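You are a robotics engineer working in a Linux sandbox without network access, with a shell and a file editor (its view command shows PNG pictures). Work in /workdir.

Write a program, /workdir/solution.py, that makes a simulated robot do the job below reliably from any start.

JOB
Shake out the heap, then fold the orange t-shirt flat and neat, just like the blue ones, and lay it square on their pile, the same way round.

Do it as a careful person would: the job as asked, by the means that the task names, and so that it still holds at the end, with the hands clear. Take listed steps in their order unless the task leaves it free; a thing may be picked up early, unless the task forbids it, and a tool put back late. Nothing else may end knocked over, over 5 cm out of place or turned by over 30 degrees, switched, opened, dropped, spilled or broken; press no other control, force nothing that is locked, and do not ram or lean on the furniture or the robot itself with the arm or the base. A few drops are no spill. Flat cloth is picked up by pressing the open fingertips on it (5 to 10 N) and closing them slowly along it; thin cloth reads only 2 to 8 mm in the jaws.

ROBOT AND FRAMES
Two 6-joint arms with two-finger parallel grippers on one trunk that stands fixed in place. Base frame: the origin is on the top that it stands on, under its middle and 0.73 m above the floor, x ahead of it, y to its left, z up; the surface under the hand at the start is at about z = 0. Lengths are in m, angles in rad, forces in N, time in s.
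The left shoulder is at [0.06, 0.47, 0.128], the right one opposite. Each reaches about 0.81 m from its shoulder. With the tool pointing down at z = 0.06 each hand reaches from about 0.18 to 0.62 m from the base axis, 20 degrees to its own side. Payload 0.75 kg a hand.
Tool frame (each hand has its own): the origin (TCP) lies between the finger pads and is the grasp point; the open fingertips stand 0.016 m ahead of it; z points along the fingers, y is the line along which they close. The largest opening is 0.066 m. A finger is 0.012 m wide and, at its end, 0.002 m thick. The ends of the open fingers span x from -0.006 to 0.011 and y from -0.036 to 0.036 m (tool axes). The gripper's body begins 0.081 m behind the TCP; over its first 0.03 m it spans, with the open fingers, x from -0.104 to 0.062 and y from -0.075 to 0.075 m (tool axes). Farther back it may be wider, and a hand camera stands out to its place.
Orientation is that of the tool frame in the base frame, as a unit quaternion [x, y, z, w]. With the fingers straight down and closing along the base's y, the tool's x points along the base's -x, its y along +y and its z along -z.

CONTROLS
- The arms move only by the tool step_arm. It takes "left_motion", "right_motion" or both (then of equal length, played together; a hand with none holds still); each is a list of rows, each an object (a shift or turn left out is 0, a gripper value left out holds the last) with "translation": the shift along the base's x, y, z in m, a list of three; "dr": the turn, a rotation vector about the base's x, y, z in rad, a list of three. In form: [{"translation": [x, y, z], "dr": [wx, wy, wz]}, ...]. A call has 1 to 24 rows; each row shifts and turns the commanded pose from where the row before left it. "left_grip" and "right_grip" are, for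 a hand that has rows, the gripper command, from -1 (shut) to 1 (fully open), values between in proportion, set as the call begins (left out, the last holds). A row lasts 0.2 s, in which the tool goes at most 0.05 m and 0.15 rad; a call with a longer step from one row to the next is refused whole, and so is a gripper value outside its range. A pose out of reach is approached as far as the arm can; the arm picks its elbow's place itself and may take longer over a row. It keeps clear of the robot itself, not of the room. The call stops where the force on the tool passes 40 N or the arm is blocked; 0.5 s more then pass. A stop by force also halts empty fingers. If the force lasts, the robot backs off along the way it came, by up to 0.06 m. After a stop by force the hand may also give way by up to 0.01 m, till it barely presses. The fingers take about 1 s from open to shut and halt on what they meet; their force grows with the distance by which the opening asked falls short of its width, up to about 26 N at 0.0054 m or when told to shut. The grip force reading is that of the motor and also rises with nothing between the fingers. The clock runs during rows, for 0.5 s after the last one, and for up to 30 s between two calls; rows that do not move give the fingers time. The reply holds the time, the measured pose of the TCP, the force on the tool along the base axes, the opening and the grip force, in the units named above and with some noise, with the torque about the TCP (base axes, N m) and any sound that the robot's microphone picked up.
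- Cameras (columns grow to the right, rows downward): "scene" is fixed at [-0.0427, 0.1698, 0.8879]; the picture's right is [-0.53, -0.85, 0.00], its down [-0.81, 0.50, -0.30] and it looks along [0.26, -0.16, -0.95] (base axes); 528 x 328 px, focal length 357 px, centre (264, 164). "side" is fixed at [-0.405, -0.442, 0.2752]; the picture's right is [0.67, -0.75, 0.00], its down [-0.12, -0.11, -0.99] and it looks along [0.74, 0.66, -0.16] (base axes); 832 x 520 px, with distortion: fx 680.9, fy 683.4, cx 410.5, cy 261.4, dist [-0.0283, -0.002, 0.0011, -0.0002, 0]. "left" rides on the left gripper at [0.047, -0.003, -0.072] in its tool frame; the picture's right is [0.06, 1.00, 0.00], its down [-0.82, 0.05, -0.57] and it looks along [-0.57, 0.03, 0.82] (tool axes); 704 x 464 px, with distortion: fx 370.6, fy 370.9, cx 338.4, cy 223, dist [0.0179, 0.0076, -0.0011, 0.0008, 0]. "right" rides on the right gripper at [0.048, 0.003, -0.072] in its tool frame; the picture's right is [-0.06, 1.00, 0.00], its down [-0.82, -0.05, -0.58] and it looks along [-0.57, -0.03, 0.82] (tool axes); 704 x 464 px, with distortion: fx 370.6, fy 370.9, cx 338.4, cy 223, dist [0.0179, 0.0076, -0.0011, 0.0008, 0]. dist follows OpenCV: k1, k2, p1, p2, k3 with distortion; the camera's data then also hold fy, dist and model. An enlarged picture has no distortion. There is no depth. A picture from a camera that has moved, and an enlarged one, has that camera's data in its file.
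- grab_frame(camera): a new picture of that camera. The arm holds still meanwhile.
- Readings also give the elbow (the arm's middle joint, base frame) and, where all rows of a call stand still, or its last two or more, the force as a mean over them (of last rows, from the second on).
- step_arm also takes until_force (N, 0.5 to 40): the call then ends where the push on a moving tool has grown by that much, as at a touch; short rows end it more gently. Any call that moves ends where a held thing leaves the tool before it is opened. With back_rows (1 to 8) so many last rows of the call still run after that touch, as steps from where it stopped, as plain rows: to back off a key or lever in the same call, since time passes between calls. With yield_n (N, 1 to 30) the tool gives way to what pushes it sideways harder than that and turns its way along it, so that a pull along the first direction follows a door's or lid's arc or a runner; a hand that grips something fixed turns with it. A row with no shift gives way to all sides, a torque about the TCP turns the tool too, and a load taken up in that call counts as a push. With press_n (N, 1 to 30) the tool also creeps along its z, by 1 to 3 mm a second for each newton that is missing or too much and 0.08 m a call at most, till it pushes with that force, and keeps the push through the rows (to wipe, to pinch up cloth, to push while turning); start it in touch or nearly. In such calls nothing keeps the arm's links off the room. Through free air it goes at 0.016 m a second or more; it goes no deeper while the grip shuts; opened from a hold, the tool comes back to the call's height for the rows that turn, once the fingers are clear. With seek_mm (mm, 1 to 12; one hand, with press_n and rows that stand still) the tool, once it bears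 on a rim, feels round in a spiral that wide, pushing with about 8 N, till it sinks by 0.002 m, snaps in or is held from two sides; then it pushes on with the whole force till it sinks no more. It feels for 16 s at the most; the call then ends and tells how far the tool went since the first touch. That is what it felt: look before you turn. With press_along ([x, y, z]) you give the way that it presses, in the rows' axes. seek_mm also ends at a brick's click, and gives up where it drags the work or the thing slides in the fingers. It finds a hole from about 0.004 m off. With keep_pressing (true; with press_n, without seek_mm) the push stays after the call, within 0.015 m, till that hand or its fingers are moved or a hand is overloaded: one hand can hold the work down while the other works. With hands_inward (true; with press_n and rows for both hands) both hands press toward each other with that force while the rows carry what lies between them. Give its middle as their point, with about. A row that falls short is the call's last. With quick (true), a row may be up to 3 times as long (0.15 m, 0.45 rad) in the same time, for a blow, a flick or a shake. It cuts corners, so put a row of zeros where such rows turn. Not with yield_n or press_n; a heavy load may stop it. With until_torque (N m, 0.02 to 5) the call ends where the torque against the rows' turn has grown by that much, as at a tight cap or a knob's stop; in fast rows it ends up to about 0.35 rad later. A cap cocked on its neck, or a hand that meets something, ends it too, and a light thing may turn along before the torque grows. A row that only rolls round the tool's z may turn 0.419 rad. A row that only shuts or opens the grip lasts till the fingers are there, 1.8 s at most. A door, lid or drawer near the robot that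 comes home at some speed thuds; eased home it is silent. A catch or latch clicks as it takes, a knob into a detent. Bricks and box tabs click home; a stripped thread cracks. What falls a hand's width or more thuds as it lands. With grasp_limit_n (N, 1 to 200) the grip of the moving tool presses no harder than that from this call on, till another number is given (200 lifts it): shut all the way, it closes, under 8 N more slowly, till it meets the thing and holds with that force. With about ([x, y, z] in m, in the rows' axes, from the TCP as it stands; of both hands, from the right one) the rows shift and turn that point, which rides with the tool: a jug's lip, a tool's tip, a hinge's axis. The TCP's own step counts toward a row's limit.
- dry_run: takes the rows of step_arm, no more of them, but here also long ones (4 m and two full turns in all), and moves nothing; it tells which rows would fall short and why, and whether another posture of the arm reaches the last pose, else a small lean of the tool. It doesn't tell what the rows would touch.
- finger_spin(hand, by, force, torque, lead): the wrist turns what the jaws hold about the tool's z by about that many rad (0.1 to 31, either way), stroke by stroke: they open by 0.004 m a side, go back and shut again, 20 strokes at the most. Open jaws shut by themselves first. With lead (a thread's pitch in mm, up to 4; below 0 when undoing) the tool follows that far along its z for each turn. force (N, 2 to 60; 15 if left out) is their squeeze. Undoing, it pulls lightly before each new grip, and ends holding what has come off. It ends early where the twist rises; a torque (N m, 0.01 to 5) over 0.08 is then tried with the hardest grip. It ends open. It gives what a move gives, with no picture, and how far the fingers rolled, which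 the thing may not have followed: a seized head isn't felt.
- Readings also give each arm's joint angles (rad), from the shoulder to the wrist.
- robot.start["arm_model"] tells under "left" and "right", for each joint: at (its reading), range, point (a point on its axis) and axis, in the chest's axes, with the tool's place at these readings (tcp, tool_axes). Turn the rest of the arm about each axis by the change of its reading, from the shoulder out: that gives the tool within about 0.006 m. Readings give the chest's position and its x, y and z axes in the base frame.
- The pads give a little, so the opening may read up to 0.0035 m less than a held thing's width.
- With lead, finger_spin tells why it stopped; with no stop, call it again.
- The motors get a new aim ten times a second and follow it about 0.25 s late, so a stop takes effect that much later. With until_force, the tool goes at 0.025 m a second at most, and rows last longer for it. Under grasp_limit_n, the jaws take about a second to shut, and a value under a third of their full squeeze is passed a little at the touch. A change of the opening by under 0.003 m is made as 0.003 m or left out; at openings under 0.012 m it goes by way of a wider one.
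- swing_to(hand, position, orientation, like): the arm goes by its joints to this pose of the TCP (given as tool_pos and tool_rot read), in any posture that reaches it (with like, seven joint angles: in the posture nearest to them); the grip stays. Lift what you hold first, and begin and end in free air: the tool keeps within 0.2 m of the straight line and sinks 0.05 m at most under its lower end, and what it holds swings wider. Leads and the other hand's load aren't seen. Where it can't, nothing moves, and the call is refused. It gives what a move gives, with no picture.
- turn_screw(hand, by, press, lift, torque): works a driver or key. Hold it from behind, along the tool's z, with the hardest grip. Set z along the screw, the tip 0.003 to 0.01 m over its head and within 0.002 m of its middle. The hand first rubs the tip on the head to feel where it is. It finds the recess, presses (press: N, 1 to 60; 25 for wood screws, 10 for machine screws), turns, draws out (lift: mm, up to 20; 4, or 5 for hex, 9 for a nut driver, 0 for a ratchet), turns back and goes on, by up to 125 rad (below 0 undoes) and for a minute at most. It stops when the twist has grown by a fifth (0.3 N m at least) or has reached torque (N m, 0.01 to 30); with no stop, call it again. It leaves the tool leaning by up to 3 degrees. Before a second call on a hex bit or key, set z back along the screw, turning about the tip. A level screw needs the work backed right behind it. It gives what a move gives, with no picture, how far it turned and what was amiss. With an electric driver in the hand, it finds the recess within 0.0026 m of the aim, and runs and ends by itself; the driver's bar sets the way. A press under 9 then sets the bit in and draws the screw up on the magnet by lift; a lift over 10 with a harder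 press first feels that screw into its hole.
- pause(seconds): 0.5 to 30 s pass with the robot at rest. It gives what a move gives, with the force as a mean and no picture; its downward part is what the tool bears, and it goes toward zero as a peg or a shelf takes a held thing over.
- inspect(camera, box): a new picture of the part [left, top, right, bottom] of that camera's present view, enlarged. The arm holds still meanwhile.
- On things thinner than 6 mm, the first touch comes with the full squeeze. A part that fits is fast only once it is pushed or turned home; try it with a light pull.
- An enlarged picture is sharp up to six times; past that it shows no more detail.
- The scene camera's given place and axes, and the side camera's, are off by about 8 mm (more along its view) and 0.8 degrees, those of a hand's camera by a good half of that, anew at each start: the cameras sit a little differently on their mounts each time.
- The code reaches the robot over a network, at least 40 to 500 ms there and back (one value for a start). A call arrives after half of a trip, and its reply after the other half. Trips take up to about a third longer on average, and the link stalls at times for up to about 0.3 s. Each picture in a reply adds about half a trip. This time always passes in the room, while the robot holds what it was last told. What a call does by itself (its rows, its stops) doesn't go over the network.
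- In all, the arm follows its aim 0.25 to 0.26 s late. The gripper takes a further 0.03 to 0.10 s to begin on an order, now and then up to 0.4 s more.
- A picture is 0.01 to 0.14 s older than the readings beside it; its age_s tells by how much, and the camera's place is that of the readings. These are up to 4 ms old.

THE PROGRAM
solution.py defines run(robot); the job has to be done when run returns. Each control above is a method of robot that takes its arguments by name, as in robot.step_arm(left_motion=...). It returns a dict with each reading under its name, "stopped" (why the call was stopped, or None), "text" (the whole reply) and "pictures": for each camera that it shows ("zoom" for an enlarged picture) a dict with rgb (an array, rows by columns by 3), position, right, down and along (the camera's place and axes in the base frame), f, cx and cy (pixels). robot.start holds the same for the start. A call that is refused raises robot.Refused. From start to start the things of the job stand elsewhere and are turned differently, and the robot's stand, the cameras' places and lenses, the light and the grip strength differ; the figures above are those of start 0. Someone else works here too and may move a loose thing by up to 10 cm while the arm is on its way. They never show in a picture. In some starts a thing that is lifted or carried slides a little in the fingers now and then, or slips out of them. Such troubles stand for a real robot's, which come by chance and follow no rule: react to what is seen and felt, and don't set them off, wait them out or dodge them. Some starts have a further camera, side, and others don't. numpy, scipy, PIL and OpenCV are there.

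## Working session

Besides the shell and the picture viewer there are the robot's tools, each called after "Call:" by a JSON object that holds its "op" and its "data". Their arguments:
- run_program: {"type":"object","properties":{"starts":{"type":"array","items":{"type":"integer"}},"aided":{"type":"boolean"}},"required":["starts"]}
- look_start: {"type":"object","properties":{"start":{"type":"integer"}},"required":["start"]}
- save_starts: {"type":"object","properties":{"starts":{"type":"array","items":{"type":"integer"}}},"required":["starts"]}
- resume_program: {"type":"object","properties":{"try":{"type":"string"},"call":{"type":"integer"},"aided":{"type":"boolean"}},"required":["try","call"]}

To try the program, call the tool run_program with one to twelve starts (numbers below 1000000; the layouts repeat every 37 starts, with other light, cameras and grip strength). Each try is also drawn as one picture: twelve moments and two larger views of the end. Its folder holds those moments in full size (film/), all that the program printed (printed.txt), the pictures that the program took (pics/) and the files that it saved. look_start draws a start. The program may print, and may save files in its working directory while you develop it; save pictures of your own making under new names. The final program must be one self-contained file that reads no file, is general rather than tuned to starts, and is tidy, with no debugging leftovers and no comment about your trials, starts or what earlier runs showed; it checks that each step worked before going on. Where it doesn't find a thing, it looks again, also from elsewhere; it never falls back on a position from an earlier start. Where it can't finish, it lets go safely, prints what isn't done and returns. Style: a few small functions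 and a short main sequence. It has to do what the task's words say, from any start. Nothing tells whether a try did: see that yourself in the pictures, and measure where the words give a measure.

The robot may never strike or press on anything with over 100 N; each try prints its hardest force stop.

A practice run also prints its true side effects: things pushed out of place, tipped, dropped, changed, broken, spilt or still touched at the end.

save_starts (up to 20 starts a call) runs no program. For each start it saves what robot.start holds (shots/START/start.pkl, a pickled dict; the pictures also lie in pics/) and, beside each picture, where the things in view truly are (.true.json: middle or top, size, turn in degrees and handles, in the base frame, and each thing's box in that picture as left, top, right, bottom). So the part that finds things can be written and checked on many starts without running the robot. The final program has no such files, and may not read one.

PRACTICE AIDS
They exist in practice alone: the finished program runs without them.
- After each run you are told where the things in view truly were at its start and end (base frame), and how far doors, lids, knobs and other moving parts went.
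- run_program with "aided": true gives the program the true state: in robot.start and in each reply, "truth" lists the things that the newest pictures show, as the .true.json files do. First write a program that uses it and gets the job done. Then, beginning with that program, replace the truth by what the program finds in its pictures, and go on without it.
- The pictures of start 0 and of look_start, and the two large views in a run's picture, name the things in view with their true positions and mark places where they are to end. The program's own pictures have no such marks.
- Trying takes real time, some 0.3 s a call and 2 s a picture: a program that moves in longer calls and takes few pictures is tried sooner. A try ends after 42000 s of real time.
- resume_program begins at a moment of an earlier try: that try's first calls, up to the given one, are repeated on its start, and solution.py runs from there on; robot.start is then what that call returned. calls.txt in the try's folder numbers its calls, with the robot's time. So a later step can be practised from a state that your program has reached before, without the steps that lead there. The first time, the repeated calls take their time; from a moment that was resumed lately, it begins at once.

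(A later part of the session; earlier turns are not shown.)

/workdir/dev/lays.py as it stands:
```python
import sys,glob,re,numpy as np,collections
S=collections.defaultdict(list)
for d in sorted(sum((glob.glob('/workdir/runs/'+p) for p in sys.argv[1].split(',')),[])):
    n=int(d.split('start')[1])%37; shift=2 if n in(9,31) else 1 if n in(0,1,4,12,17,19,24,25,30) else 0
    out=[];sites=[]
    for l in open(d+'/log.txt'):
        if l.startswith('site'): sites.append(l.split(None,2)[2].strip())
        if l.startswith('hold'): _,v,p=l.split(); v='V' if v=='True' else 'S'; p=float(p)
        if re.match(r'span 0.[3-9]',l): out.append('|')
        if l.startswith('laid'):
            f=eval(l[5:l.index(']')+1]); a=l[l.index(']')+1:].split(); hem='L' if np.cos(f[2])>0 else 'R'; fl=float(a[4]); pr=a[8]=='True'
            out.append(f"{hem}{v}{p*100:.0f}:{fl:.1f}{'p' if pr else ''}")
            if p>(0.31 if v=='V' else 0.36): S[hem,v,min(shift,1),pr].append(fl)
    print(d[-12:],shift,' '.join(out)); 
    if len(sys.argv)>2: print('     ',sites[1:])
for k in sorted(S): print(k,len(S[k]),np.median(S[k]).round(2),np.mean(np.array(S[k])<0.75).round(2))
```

View /workdir/pics/m0.png

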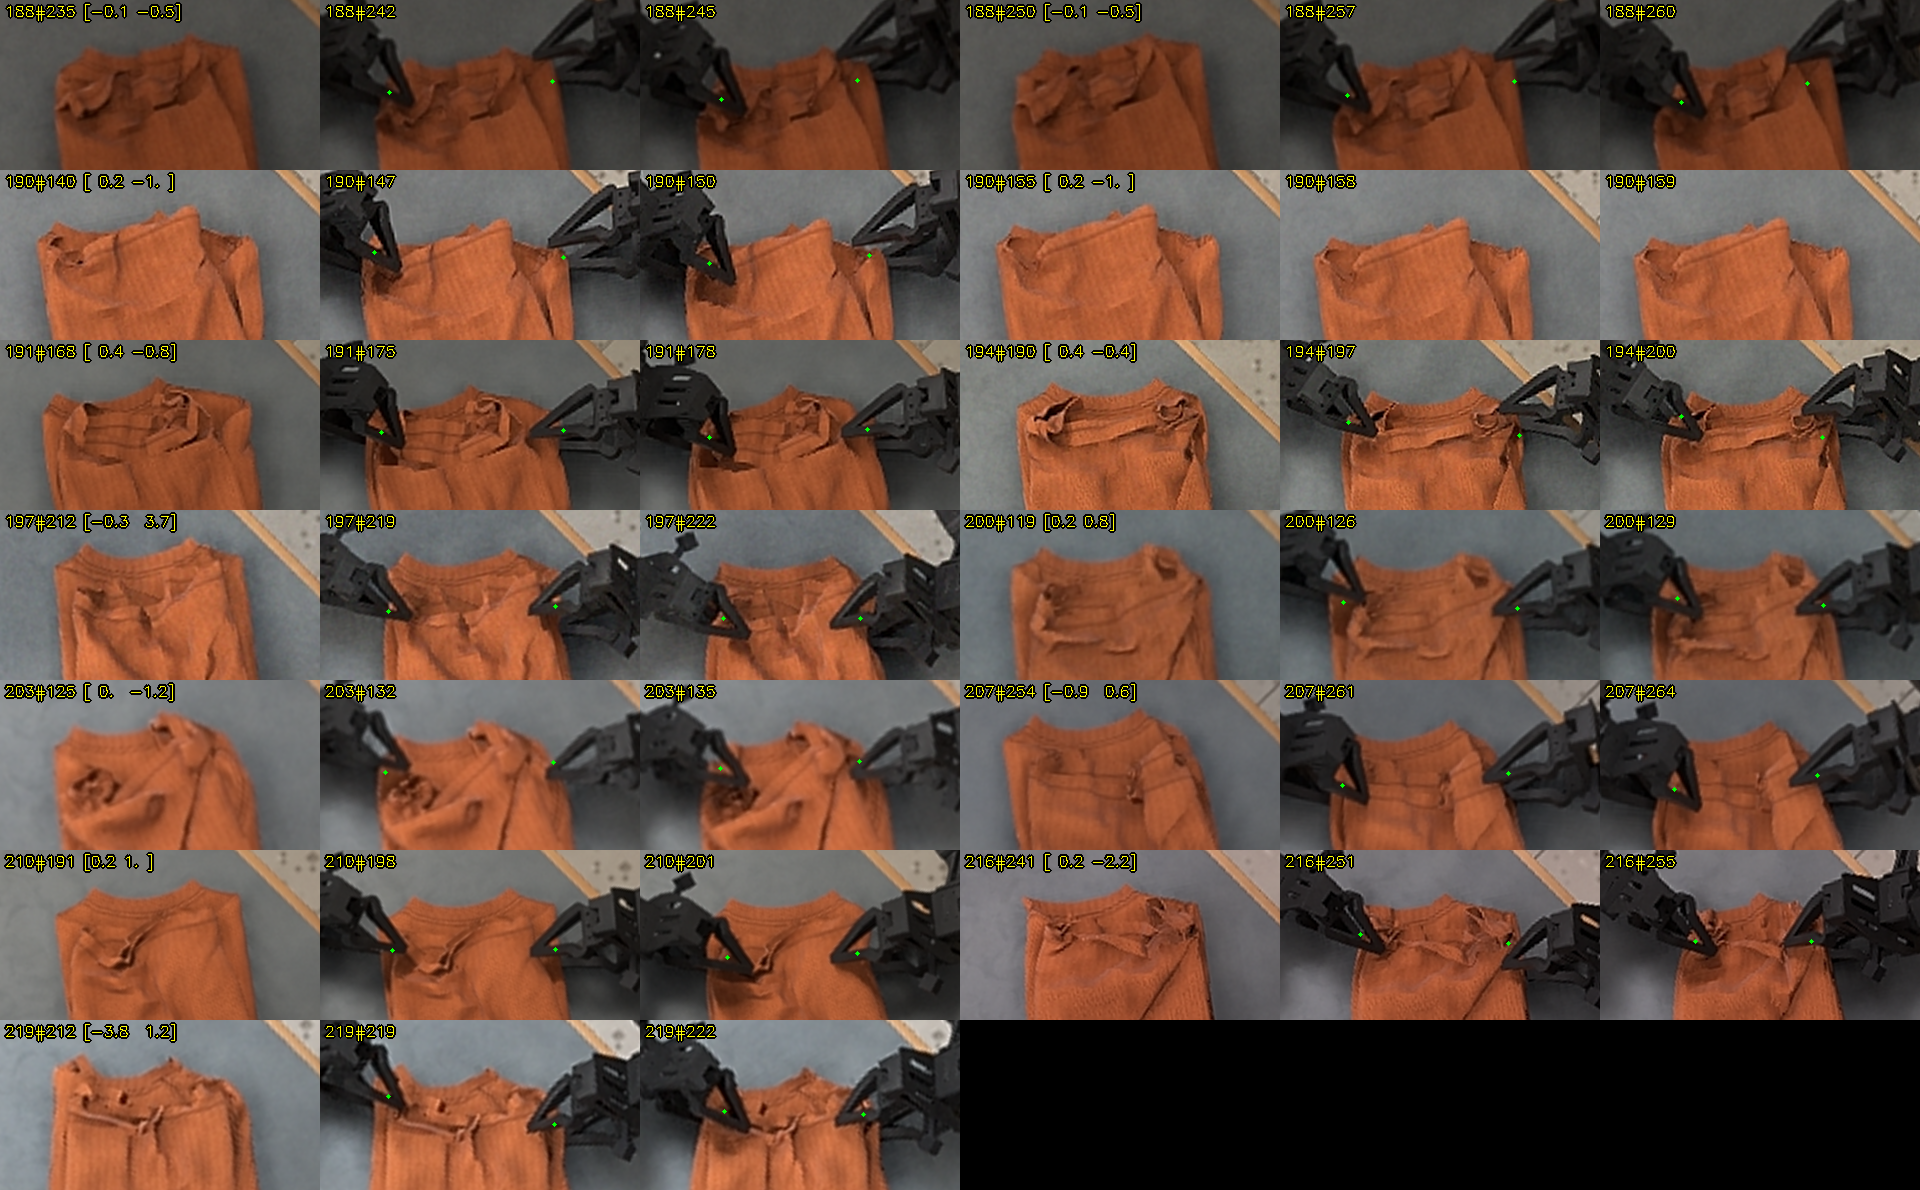

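```bash
cd /workdir && python3 dev/lays.py '047*' | head -12; dev/fg 046 | grep -o "^[0-9]*:\|G [0-9.]* [0-9.]*" | tr '\n' ' '; timeout 300 python3 dev/fits.py '047_start188,047_start190,047_start197,047_start207,047_start219' 230 8 laid
```

```text
047_start188 0 | RS28:3.1 RS38:1.5p RS39:1.4 RS39:1.3 RS40:1.2p RS41:2.0 RS41:1.2 | LV32:1.5 LV32:0.8 LS40:0.9p LS40:0.7
047_start190 0 | LS30:1.2p LS38:1.9 LS38:1.6 LS38:1.0p LS39:0.7 | RS38:1.6p RS40:1.0 RS40:1.0
047_start191 0 | RS33:2.5p | LS28:3.1 LS38:0.8p LS38:0.2
047_start194 2 | LS36:1.8 | LS37:5.0 | LS39:3.0 LS36:1.3p LS39:0.7
047_start197 1 | RS36:1.7 RS36:1.2p RS35:2.2 RS40:1.7 | RV32:3.1 | LS39:0.6
047_start200 0 | | LS37:0.7 LS37:0.6
047_start203 0 | | LS40:0.6
047_start207 0 | | RS36:2.1p RS39:1.7 RS40:1.6p RS39:1.2 RS39:1.4 RS38:1.6p | LS25:2.3 | LS40:0.3
047_start210 1 | LS38:0.9 | LS31:3.2 | LV32:1.4p LS39:0.6
047_start216 2 | RV36:2.2 | | LS39:1.2p LS40:0.9 LS40:1.5 LS40:0.8p LS40:1.3 LS40:0.7
047_start219 0 | LS38:2.6p LS38:0.7 LS37:1.4 LS38:1.8p LS37:1.8 LS37:1.1 LS39:2.5p LS37:0.3
047_start220 0 | RS31:2.9 | RS27:4.2p | LV32:2.0 LS34:2.4p LV30:1.0 LS37:0.7p LS40:0.2 |
148: G 0.0077 0.0084 150: G 0.0079 0.0073 153: G 0.0082 0.0074 155: G 0.009 0.009 158: G 0.0083 0.004 G 0.0083 0.0053 161: G 0.0075 0.007 165: G 0.0074 0.0078 169: G 0.0071 0.0101 178: G 0.0074 0.0077 182: G 0.0078 0.0096 
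```

View /workdir/pics/m0.png

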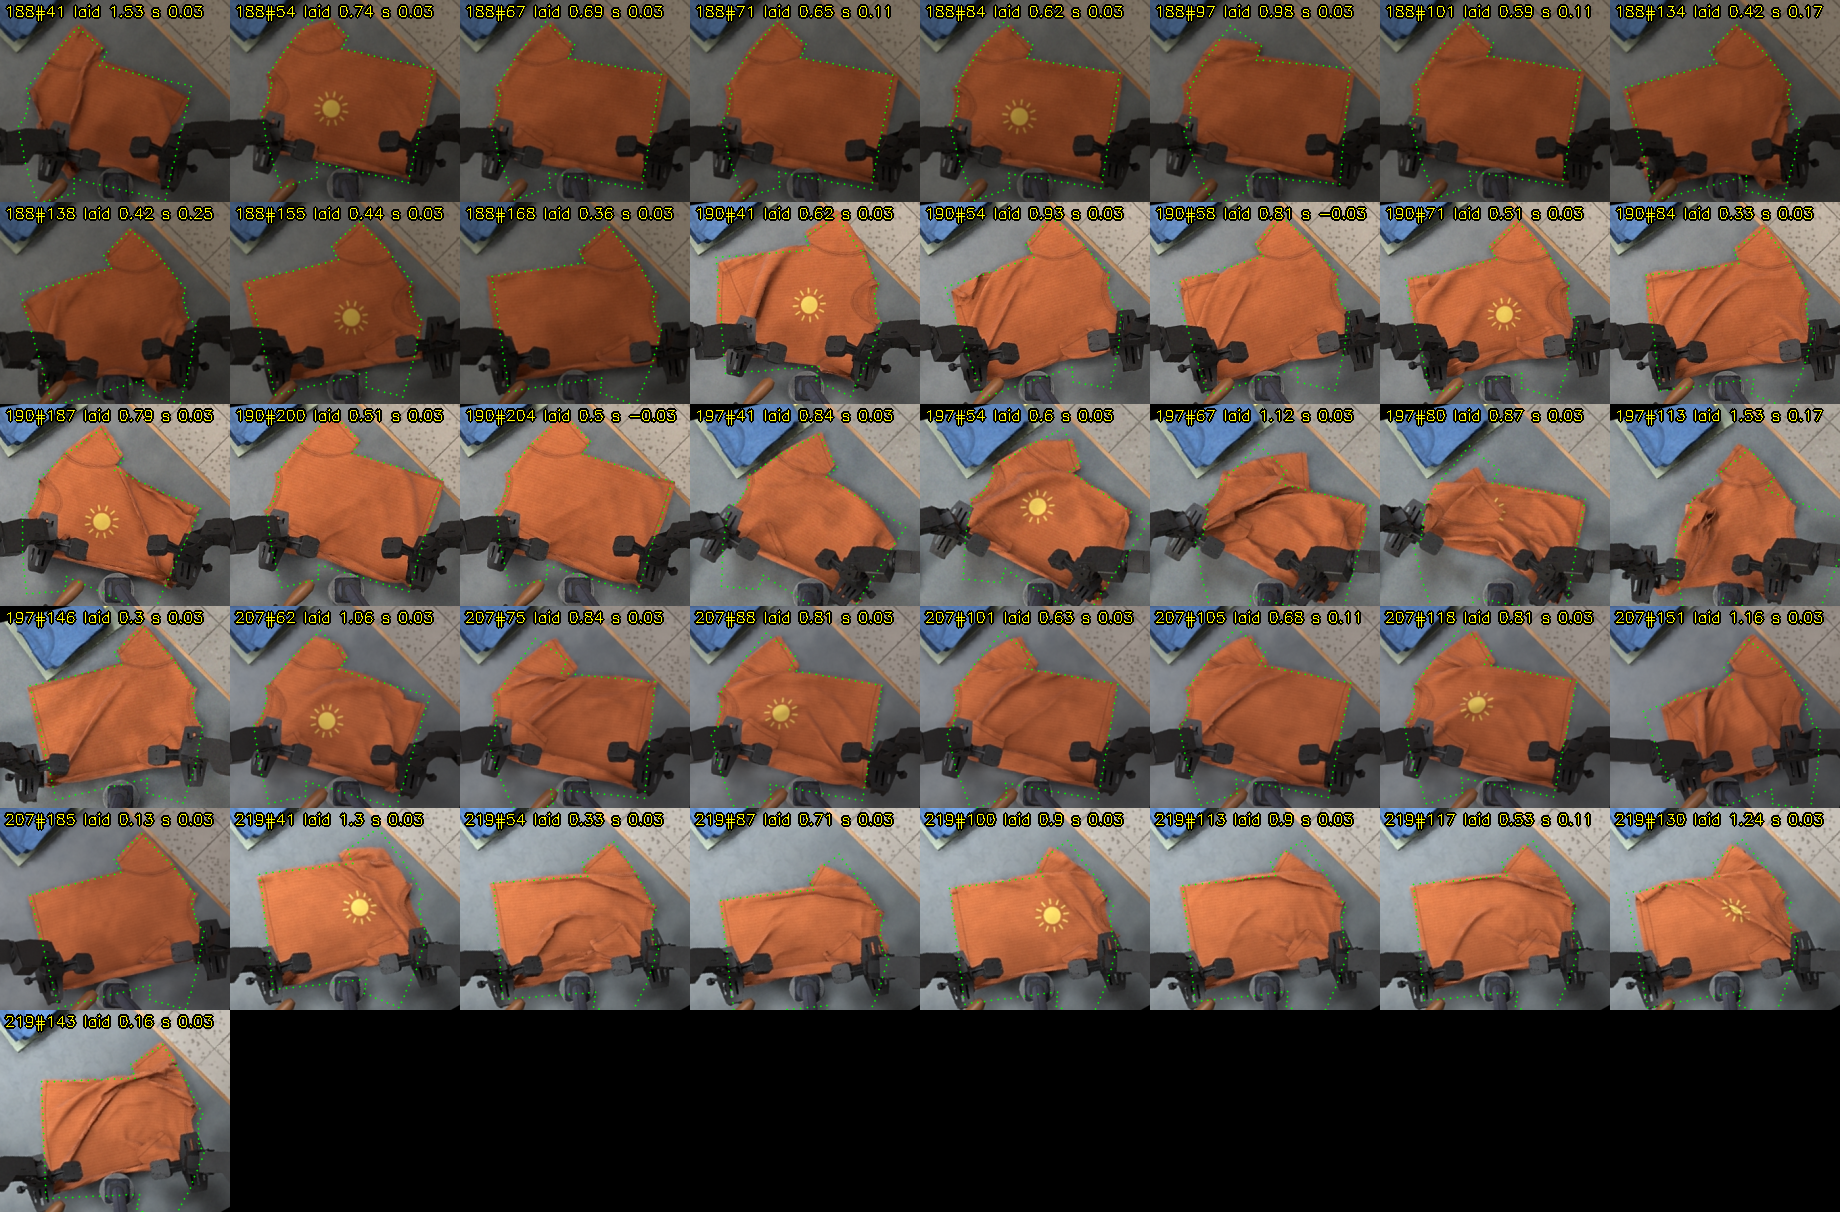

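```bash
cd /workdir; wc -l dev/job.py; sed -n 1,420p dev/job.py
```

```text
1153 dev/job.py
"""Shake out the orange t-shirt, fold it like the blue ones and lay it on their pile."""
from collections import namedtuple
from contextlib import suppress
from functools import partial
from itertools import product

import cv2
import numpy as np
from numpy.linalg import norm
from scipy import ndimage, stats
from scipy.spatial.transform import Rotation

HANDS = ("left", "right")
OTHER = {"left": "right", "right": "left"}
SIDE = {"left": 1.0, "right": -1.0}
SHOULDER = {h: np.array([0.06, 0.47 * SIDE[h], 0.128]) for h in HANDS}
LIMB, HAND_LENGTH, TIP, FULL_GAP = 0.303, 0.216, 0.016, 0.066
FARTHEST, WRIST_REACH, WRIST_BEND, WRIST_ROLL = 0.803, 0.58, (0.18, 2.0), 2.8
PAST_POLE = 0.075  # the least x of a hand that reaches across, for its forearm to clear the camera's pole

# Pictures are resampled onto this map of the table.
CELL = 0.002
GRID = np.stack(np.meshgrid(np.arange(0.9, -0.2, -CELL), np.arange(0.6, -0.5, -CELL), indexing="ij"), -1)

# The flat shirt, as (across, toward the hem) from its middle.
HALF_WIDTH, PILE_TOP, RUN_UP = 0.102, 0.053, 0.34
HALF = np.array([(0.03, -0.222), (0.058, -0.236), (0.16, -0.191), (0.268, -0.128), (0.215, -0.031),
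                 (0.173, -0.041), (0.173, 0.236)])
OUTLINE = np.vstack([HALF, HALF[::-1] * (-1, 1)])
BY_SLEEVE = np.array([(0.16, 0.22), (0.246, -0.122)])  # holds on a hem corner and that side's sleeve
BY_SHOULDER = np.array([(0.16, 0.22), (0.165, -0.175)])
SKEW = {"left": 0.65, "right": -0.12}  # of the hands that lay the folded shirt down
STEEP, LEVEL = 0.57, 0.17  # their fingers' dip on the table and above it
ALL_LAYERS = 0.0045  # of the folded shirt, in the jaws, at the least
PILE_SIZE = np.array([0.208, 0.228])
FOLDED = np.array([(0.06, -0.109), (0.1, -0.094), (0.101, 0.05), (0.095, 0.115)])


class Setback(Exception):
    """A step did not work out."""


def note(*a): pass


def require(condition, complaint):
    if not condition:
        raise Setback(complaint)


# ---------------------------------------------------------------- geometry

def at(xy, z):
    return np.array([xy[0], xy[1], z])


def direction(v):
    return np.arctan2(v[1], v[0])


def heading(angle):
    return np.stack([np.cos(angle), np.sin(angle)], -1)


def turned(points, angle):
    return points[..., :1] * heading(angle) + points[..., 1:] * heading(angle + np.pi / 2)


def reach(hand, xy):
    return norm(xy - SHOULDER[hand][:2], axis=-1)


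def along(polygon, step):
    return np.vstack([np.linspace(p, q, 1 + int(norm(q - p) / step), endpoint=False)
                      for p, q in zip(polygon, np.roll(polygon, -1, 0))])


class Site(namedtuple("Site", "middle angle hem_hand")):
    """A shirt lying crosswise before the robot, its hem toward one hand."""

    def point(self, away, toward_hem):
        return self.middle + turned(np.array([away, toward_hem * SIDE[self.hem_hand]]), self.angle)

    def local(self, xy):
        return turned(xy - self.middle, -self.angle) * (1, SIDE[self.hem_hand])

    def distance(self):
        return np.sum(self.middle * heading(self.angle), -1)

    def yaw(self, hand):
        return self.angle - SIDE[hand] * np.pi / 2

    def hands(self):
        return self.hem_hand, OTHER[self.hem_hand]


# ---------------------------------------------------------------- pictures

def cells(points):
    return np.rint((GRID[0, 0] - points) / CELL).astype(np.int32)


def sample(field, points):
    i = np.clip(cells(points), 0, np.array(field.shape) - 1)
    return field[i[..., 0], i[..., 1]]


def filled(polygon):
    return cv2.fillPoly(np.zeros(GRID.shape[:2], np.uint8), [cells(polygon)[:, ::-1].copy()], 1) > 0


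def depth_in(mask):
    """Distance from the mask's edge, positive inside."""
    inside, outside = (cv2.distanceTransform(m.astype(np.uint8), cv2.DIST_L2, 5).clip(0.5, 999) for m in (mask, ~mask))
    return (inside - outside) * CELL


def grown(mask, by):
    return depth_in(mask) > -by


def area(mask):
    return mask.sum() * CELL ** 2


def largest(mask):
    """The mask's largest patch, without holes and without narrow strips such as the table's wooden edge."""
    labels, _ = ndimage.label(ndimage.binary_opening(mask, iterations=2) & grown(grown(mask, -0.011), 0.018))
    return ndimage.binary_fill_holes(labels == 1 + np.argmax(np.bincount(labels.ravel(), minlength=2)[1:]))


def further_in(mask, xy, by):
    points = GRID[mask]
    distances = norm(points - xy, axis=1)
    return xy + by * heading(direction(points[distances < distances.min() + 0.05].mean(0) - xy))


def project(pic, points):
    d = points - pic["position"]
    depth = np.maximum(d @ pic["along"], 1e-3)
    x, y = d @ pic["right"] / depth, d @ pic["down"] / depth
    k1, k2 = pic.get("dist", (0, 0))[:2]
    r = np.minimum(x * x + y * y, 4)
    k = 1 + r * (k1 + r * k2)
    return np.stack([pic["cx"] + pic["f"] * x * k, pic["cy"] + pic.get("fy", pic["f"]) * y * k], -1)


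def top_view(pic, z=0.005, part=True):
    """The picture (or a part of it) as a map of the plane at height z; black where it shows nothing."""
    uv = project(pic, np.dstack([GRID, np.full(GRID.shape[:2], z)])).astype(np.float32) - 0.5
    return cv2.remap(np.maximum(pic["rgb"], 1) * part, uv[..., 0], uv[..., 1], cv2.INTER_LINEAR)


def channels(view):
    return cv2.GaussianBlur(view.astype(np.float32), (0, 0), 0.7).transpose(2, 0, 1)


def orange(view):
    r, g, b = channels(view)
    return (r > 0.98 * g) & (r > np.where(r > 245, 1.5, 1.7) * b) & (r > 35)


def blue(view):
    r, g, b = channels(view)
    return (b > 1.45 * r) & (b > 1.17 * g) & (b > 20)


def chest_print(view, cloth):
    r, g, b = channels(view)
    return (g > 0.72 * r) & (g > 1.2 * np.median(g[cloth])) & (r > 0.85 * np.median(r[cloth])) & grown(cloth, -0.01)


def shows_print(view, cloth):
    return area(chest_print(view, cloth)) > 4e-4


def wrinkles(view, plain):
    """How much the shading varies over these plain parts of the cloth."""
    fine, coarse = (ndimage.gaussian_filter(np.log(channels(view)[1] + 1) * plain, s) / ndimage.gaussian_filter(plain + 1e-6, s) for s in (1.2, 6))
    return np.std((fine - coarse)[plain])


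def free_table(view, cloth):
    """The plain surface that the cloth lies on."""
    log = np.log(view.astype(np.float32) + 12)
    slope = np.max([ndimage.gaussian_gradient_magnitude(log[..., c], 1.5) for c in range(3)], 0)
    plain = ((slope < 0.03) | grown(cloth, 0.022)) & view.any(2)
    labels, _ = ndimage.label(ndimage.binary_opening(plain, iterations=4))
    return grown(grown(labels == np.bincount(labels[cloth]).argmax(), 0.012), -0.006)


# ---------------------------------------------------------------- the shirt's outline
# A fit is (x, y, turn, fold normal, fold distance): the flat shirt, folded over along at most one line.

MAP_MIDDLE = GRID.mean((0, 1))
PATTERN = depth_in(filled(OUTLINE + MAP_MIDDLE))
RIM = along(OUTLINE, 0.03)


def past_fold(fit, q):
    normal = heading(fit[..., 3:4])
    return q[..., :1] * normal[..., :1] + q[..., 1:] * normal[..., 1:] - fit[..., None, 4:], normal


def placed(fit, q):
    d, normal = past_fold(fit, q)
    return turned(q - 2 * np.maximum(d, 0) * normal, fit[..., 2:3]) + fit[..., None, :2]


def fit_depth(fit, points):
    q = turned(points - fit[..., None, :2], -fit[..., 2:3])
    d, normal = past_fold(fit, q)
    layers = sample(PATTERN, q + MAP_MIDDLE), sample(PATTERN, q - 2 * d * normal + MAP_MIDDLE)
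    return np.minimum(-d[..., 0], np.maximum(*layers))


def search(cost, seeds, spread, breadth=300, rounds=50):
    """Minimise cost by shrinking random steps from the best of the seeds."""
    rng, costs = np.random.default_rng(0), cost(seeds)
    for keep, scale in zip(np.geomspace(breadth, 6, rounds).astype(int), np.geomspace(1, 0.05, rounds)):
        seeds, costs = seeds[np.argsort(costs)[:keep]], np.sort(costs)[:keep]
        trials = seeds + rng.normal(size=(max(3, breadth // keep), *seeds.shape)) * spread * scale
        trials, costs = np.vstack([seeds[None], trials]), np.vstack([costs, cost(trials)])
        seeds, costs = trials[costs.argmin(0), np.arange(len(seeds))], costs.min(0)
    return seeds[costs.argmin()], costs.min()


def misfit(*distances):
    return sum(np.log1p((d / 0.008) ** 2).mean(-1) for d in distances)


def edge_points(mask, hidden):
    """Points picked at random from the visible part of the mask's edge."""
    return np.random.default_rng(0).permutation(GRID[mask & ~ndimage.binary_erosion(mask) & ~grown(hidden & ~mask, 0.006)])[:200]


def fit_shirt(cloth, hidden, site=None, fold=1.0):
    """The best fit to the cloth's silhouette; given a site, that of a shirt lying about there, its near side folded at fold."""
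    edge, outside = edge_points(cloth, hidden)[:130], np.maximum(-depth_in(cloth | hidden), 0)
    require(len(edge) > 50, "too little of the shirt's edge is in view")

    def cost(fit):
        return misfit(fit_depth(fit, edge), sample(outside, placed(fit, RIM)))
    if site:
        guesses = (np.array([[*site.middle, site.angle + flip + turn, np.pi - flip, fold] for turn in np.linspace(-0.4, 0.4, 61)]) for flip in (0, np.pi))
        fits = [search(cost, seeds, [0.02, 0.02, 0.08, 0.06, 0.012], 60) for seeds in guesses]
        return min(fits, key=lambda f: f[1] + 0.3 * (site_of(f[0]).hem_hand != site.hem_hand))
    seeds = np.random.default_rng(0).uniform([-0.04, -0.04, 0, 0, 0], [0.04, 0.04, 2 * np.pi, 2 * np.pi, 0.55], (12000, 5))
    seeds[:, 4] **= 2
    seeds[:, :2] += GRID[cloth].mean(0) - placed(seeds, 0.75 * RIM).mean(1)
    return search(cost, seeds, [0.02, 0.02, 0.15, 0.2, 0.025], 700)


def flaw(cloth, hidden, fit, cost):
    """How far the cloth is from lying as flat as the fit (1 is good enough), and whether more so at the hem."""
    missing = np.maximum(-sample(depth_in(cloth | hidden), placed(fit, RIM)), 0)
    allowed = np.where(RIM[:, 1] > 0, 0.024, 0.014)
    return max(cost / 0.5, (missing / allowed)[abs(RIM[:, 0]) < 0.13].max()), missing @ np.sign(RIM[:, 1] - 0.03) > 0


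def site_of(fit):
    return Site(fit[:2], np.arctan(np.tan(fit[2])), "left" if np.cos(fit[2]) > 0 else "right")


# ---------------------------------------------------------------- the table

def aligned(pic, edge, guess):
    """The turn of the camera, close to the guess, that brings the cloth's edge in its picture onto these points."""
    view, place = top_view(pic, part=pic["clear"]), pic["position"]
    rays = np.c_[edge, np.full(len(edge), 0.005)] - place
    depth = depth_in(orange(view))

    def shown(turn):
        d = rays - np.cross(turn[..., None, :], rays)
        return place[:2] + d[..., :2] * rays[:, 2:] / d[..., 2:]
    rays = rays[sample(depth_in(view.any(2)), shown(guess)) > 0.03]
    if len(rays) < 15:
        return guess
    seeds = guess + np.random.default_rng(0).normal(0, 0.04, (1500, 3))
    return search(lambda turn: misfit(sample(depth, shown(turn))) + 30 * np.sum((turn - guess) ** 2, -1), seeds, 0.015, 60, 25)[0]


def blended(view, extra):
    """The view, with what it misses taken from the extra one."""
    valid = grown(extra.any(2), -0.006)
    both = valid & view.any(2)
    weight = np.where(valid, np.clip(depth_in(view.any(2)) / 0.03, 0, 1), 1)[..., None]
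    return weight * view + (1 - weight) * extra * np.median(view[both] / np.maximum(extra[both], 1), 0)


class Table:
    """A map of the table from the scene camera, filled in from a hand's camera where that shows too little."""

    def __init__(self, arms):
        self.arms, self.turns, self.clutter = arms, {h: np.zeros(3) for h in HANDS}, GRID[..., 0] < -0.03
        heap, view = self.look(whole=True)
        self.clutter = grown(orange(view) & ~grown(heap, 0.016), 0.004)
        self.seen = depth_in(view.any(2))
        self.free = free_table(view, heap)
        self.room = np.min([depth_in(self.free | (self.seen < 0.012)), norm(GRID, axis=2) - 0.05,
                            *(reach(h, GRID) - 0.11 for h in HANDS)], 0)
        self.shaking_site = self.best_site(self.lacks_to_shake, "left")
        self.lane = np.clip(self.shaking_site.middle[0] - 0.02, 0.17, 0.21)  # the x along which the shirt is drawn out
        self.sites = {h: self.best_site(self.lacks_to_fold, h) for h in HANDS}

    def look(self, whole=False):
        """The cloth's mask and the map."""
        view = top_view(self.arms.robot.grab_frame(camera="scene")["pictures"]["scene"])
        cloth, unseen = largest(orange(view) & ~self.clutter), ~view.any(2)
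        wanted = grown(cloth, 0.01) | (whole or area(cloth) < 0.003) & (norm(GRID - (0.22, 0), axis=2) < 0.22)
        for hand in HANDS:
            if area(wanted & unseen & (SIDE[hand] * GRID[..., 1] > 0)) > 0.0004 and not self.arms.holds(hand):
                view = blended(view, self.from_above(hand, edge_points(cloth, unseen)))
                cloth, unseen = largest(orange(view) & ~self.clutter), ~view.any(2)
        require(area(cloth) > 0.003, "the orange shirt is not in view")
        return cloth, view

    def from_above(self, hand, edge):
        arms, side = self.arms, SIDE[hand]
        with suppress(Setback):
            arms.go({hand: [arms.pose(hand, (0.34, 0.31 * side) - arms.offset[hand], 0.5, -3.1 * side, (0.68, -0.3 * side))]}, FULL_GAP, 0.1)
        pic = arms.picture(hand)
        arms.go({hand: [arms.parked(hand)]}, step=0.1)
        self.turns[hand] = aligned(pic, edge, self.turns[hand])
        note("turn", hand, self.turns[hand].round(3))
        pic.update({axis: Rotation.from_rotvec(self.turns[hand]).apply(pic[axis]) for axis in ("right", "down", "along")})
        return top_view(pic, part=pic["clear"])

    def hidden(self, cloth, view):
        """Where the map tells nothing of the cloth: off the free table, out of view or under an arm."""
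        return grown(~self.free | (view.max(2) < 0.6 * np.median(view[self.free & ~cloth & view.any(2)])), 0.006)

    def best_site(self, lacks, hem_hand):
        def cost(p):
            return np.sum(np.maximum(list(lacks(Site(p[..., :2], p[..., 2], hem_hand))), 0) ** 2, 0) + 1e-3 * p[..., 2] ** 2
        seeds = np.random.default_rng(0).uniform([0.1, -0.2, -0.8], [0.4, 0.2, 0.8], (2000, 3))
        p, c = search(cost, seeds, [0.01, 0.01, 0.05], 40, 20)
        note("site", hem_hand, p.round(3), round(c * 1000, 1))
        return Site(p[:2], p[2], hem_hand)

    def cramped(self, site, outline, ends):
        """By how much a shirt laid at the site lacks room or view, and the hands that lay it lack room or reach."""
        for q in outline:
            yield from (0.3 * (0.03 - sample(field, site.point(*q))) for field in (self.room, self.seen))
        for hand, (a, b) in ends:
            end = site.point(a, b)
            yield from (4 * (0.2 - reach(hand, end)), 4 * (0.15 - norm(end, axis=-1)), 0.4 * (0.05 - end[..., 0]),
                        0.5 * (reach(hand, site.point(RUN_UP, b)) - 0.66))

    def lacks_to_shake(self, site):
        yield from self.cramped(site, along(np.array([(-0.13, -0.27), (0.19, -0.1), (0.19, 0.1), (-0.13, 0.27)]), 0.06),
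                                [("left", (-0.11, 0.24)), ("right", (-0.11, -0.24))])
        yield from (9 * (0.18 - site.distance()), 0.2 * (site.distance() - 0.22))
        for hand in HANDS:
            sleeve = site.point(0.18, -0.03 * SIDE[hand])
            yield from (2 * (0.04 - sample(self.room, sleeve)), 2 * (reach(hand, sleeve) - 0.66))

    def lacks_to_fold(self, site):
        yield from self.cramped(site, RIM[RIM[:, 0] > -0.18][::2], zip(site.hands(), (0.02, 0) + BY_SLEEVE * (-1, 1)))
        yield from self.cramped(site, [], [(OTHER[site.hem_hand], (0.02, 0) + BY_SHOULDER[1] * (-1, 1))])
        yield from (0.02 - sample(self.room, site.point(a, b)) for a in (-0.11, 0.11) for b in np.linspace(-0.23, 0.23, 14))
        for hand, q in zip(site.hands(), BY_SLEEVE):
            yield from (4 * (0.035 - sample(self.room, site.point(*q))), reach(hand, site.point(*q)) - 0.56)
        yield from (3 * (reach(site.hem_hand, site.point(0.1, -0.18)) - 0.69),
                    3 * (reach(OTHER[site.hem_hand], site.point(0.08, 0.22)) - 0.72), 9 * (0.2 - site.distance()))

    def hold_near(self, cloth, hand, xy, depth=0.013):
        """The spot just inside the cloth's edge that the hand can pinch nearest to xy, and how far off it is."""
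        points = GRID[cloth]
        misses = norm(points - xy, axis=1) + 2 * abs(depth_in(cloth)[cloth] - depth) + ~self.can_pinch(hand, points)
        return points[misses.argmin()], misses.min()

    def can_pinch(self, hand, xy):
        own = xy + self.arms.offset[hand]
        clear = (norm(own, axis=-1) > 0.115) & ((SIDE[hand] * own[..., 1] > 0) | (own[..., 0] > PAST_POLE + 0.01))
        return clear & (sample(self.room, xy) > 0.022) & (abs(reach(hand, own) - 0.445) < 0.275)


# ---------------------------------------------------------------- the arms
# A pose is (x, y, z, yaw, tilt x, tilt y): the fingertips' place, the heading across which they close,
# and the way and angle by which the fingers lean from straight down.

def tilted(tilt):
    return Rotation.from_rotvec(tilt @ np.array([(0, -1, 0), (1, 0, 0)]))


def fingers(tilt):
    return tilted(tilt).apply([0, 0, -1])


def moved(pose, by):
    return pose + np.pad(by, (0, 6 - len(by)))


def within_reach(arm, yaw, tilt):
    """The yaw and tilt nearest to those asked with which the fingertips get to arm from the shoulder."""
    leans, outward = np.linspace(-1, 2, 301), heading(direction(arm))
    sideways = tilt - np.dot(tilt, outward) * outward
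    tilts = tilt - np.clip((norm(arm) - 0.72) / 0.05, 0, 1) * sideways + leans[:, None] * outward
    wrists = arm - HAND_LENGTH * fingers(tilts)
    span = norm(wrists, axis=1)
    slopes = np.arccos(wrists[:, 2] / span) + np.arccos(np.minimum(span / (2 * LIMB), 1))
    bends = np.pi - np.sum(tilts * heading(direction(wrists.T)), 1) - slopes
    i = np.argmin(np.maximum(span - WRIST_REACH, 0) + abs(bends - np.clip(bends, *WRIST_BEND)) + 0.055 * abs(leans))
    _, elbow_axis, forearm = Rotation.from_euler("ZY", [direction(wrists[i]), slopes[i]]).as_matrix().T
    wrist_axis = tilted(-tilts[i]).apply(np.cross(forearm, fingers(tilts[i])) + 0.1 * elbow_axis)
    unrolled = direction([wrist_axis[1], -wrist_axis[0]])
    return unrolled if yaw is None else np.clip(yaw, unrolled - WRIST_ROLL, unrolled + WRIST_ROLL), *tilts[i]


def reachable(hand, pose):
    return np.array([*pose[:3], *within_reach(pose[:3] - SHOULDER[hand], pose[3], pose[4:])])


def steps_between(start, end, count):
    """The TCP's shifts and turns along the way from one pose to another."""
    poses = np.linspace(start, end, count + 1)
    turns = tilted(poses[:, 4:]) * Rotation.from_rotvec(poses[:, 3:4] * (0, 0, 1))
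    return np.diff(poses[:, :3] - TIP * fingers(poses[:, 4:]), axis=0), (turns[1:] * turns[:-1].inv()).as_rotvec()
```

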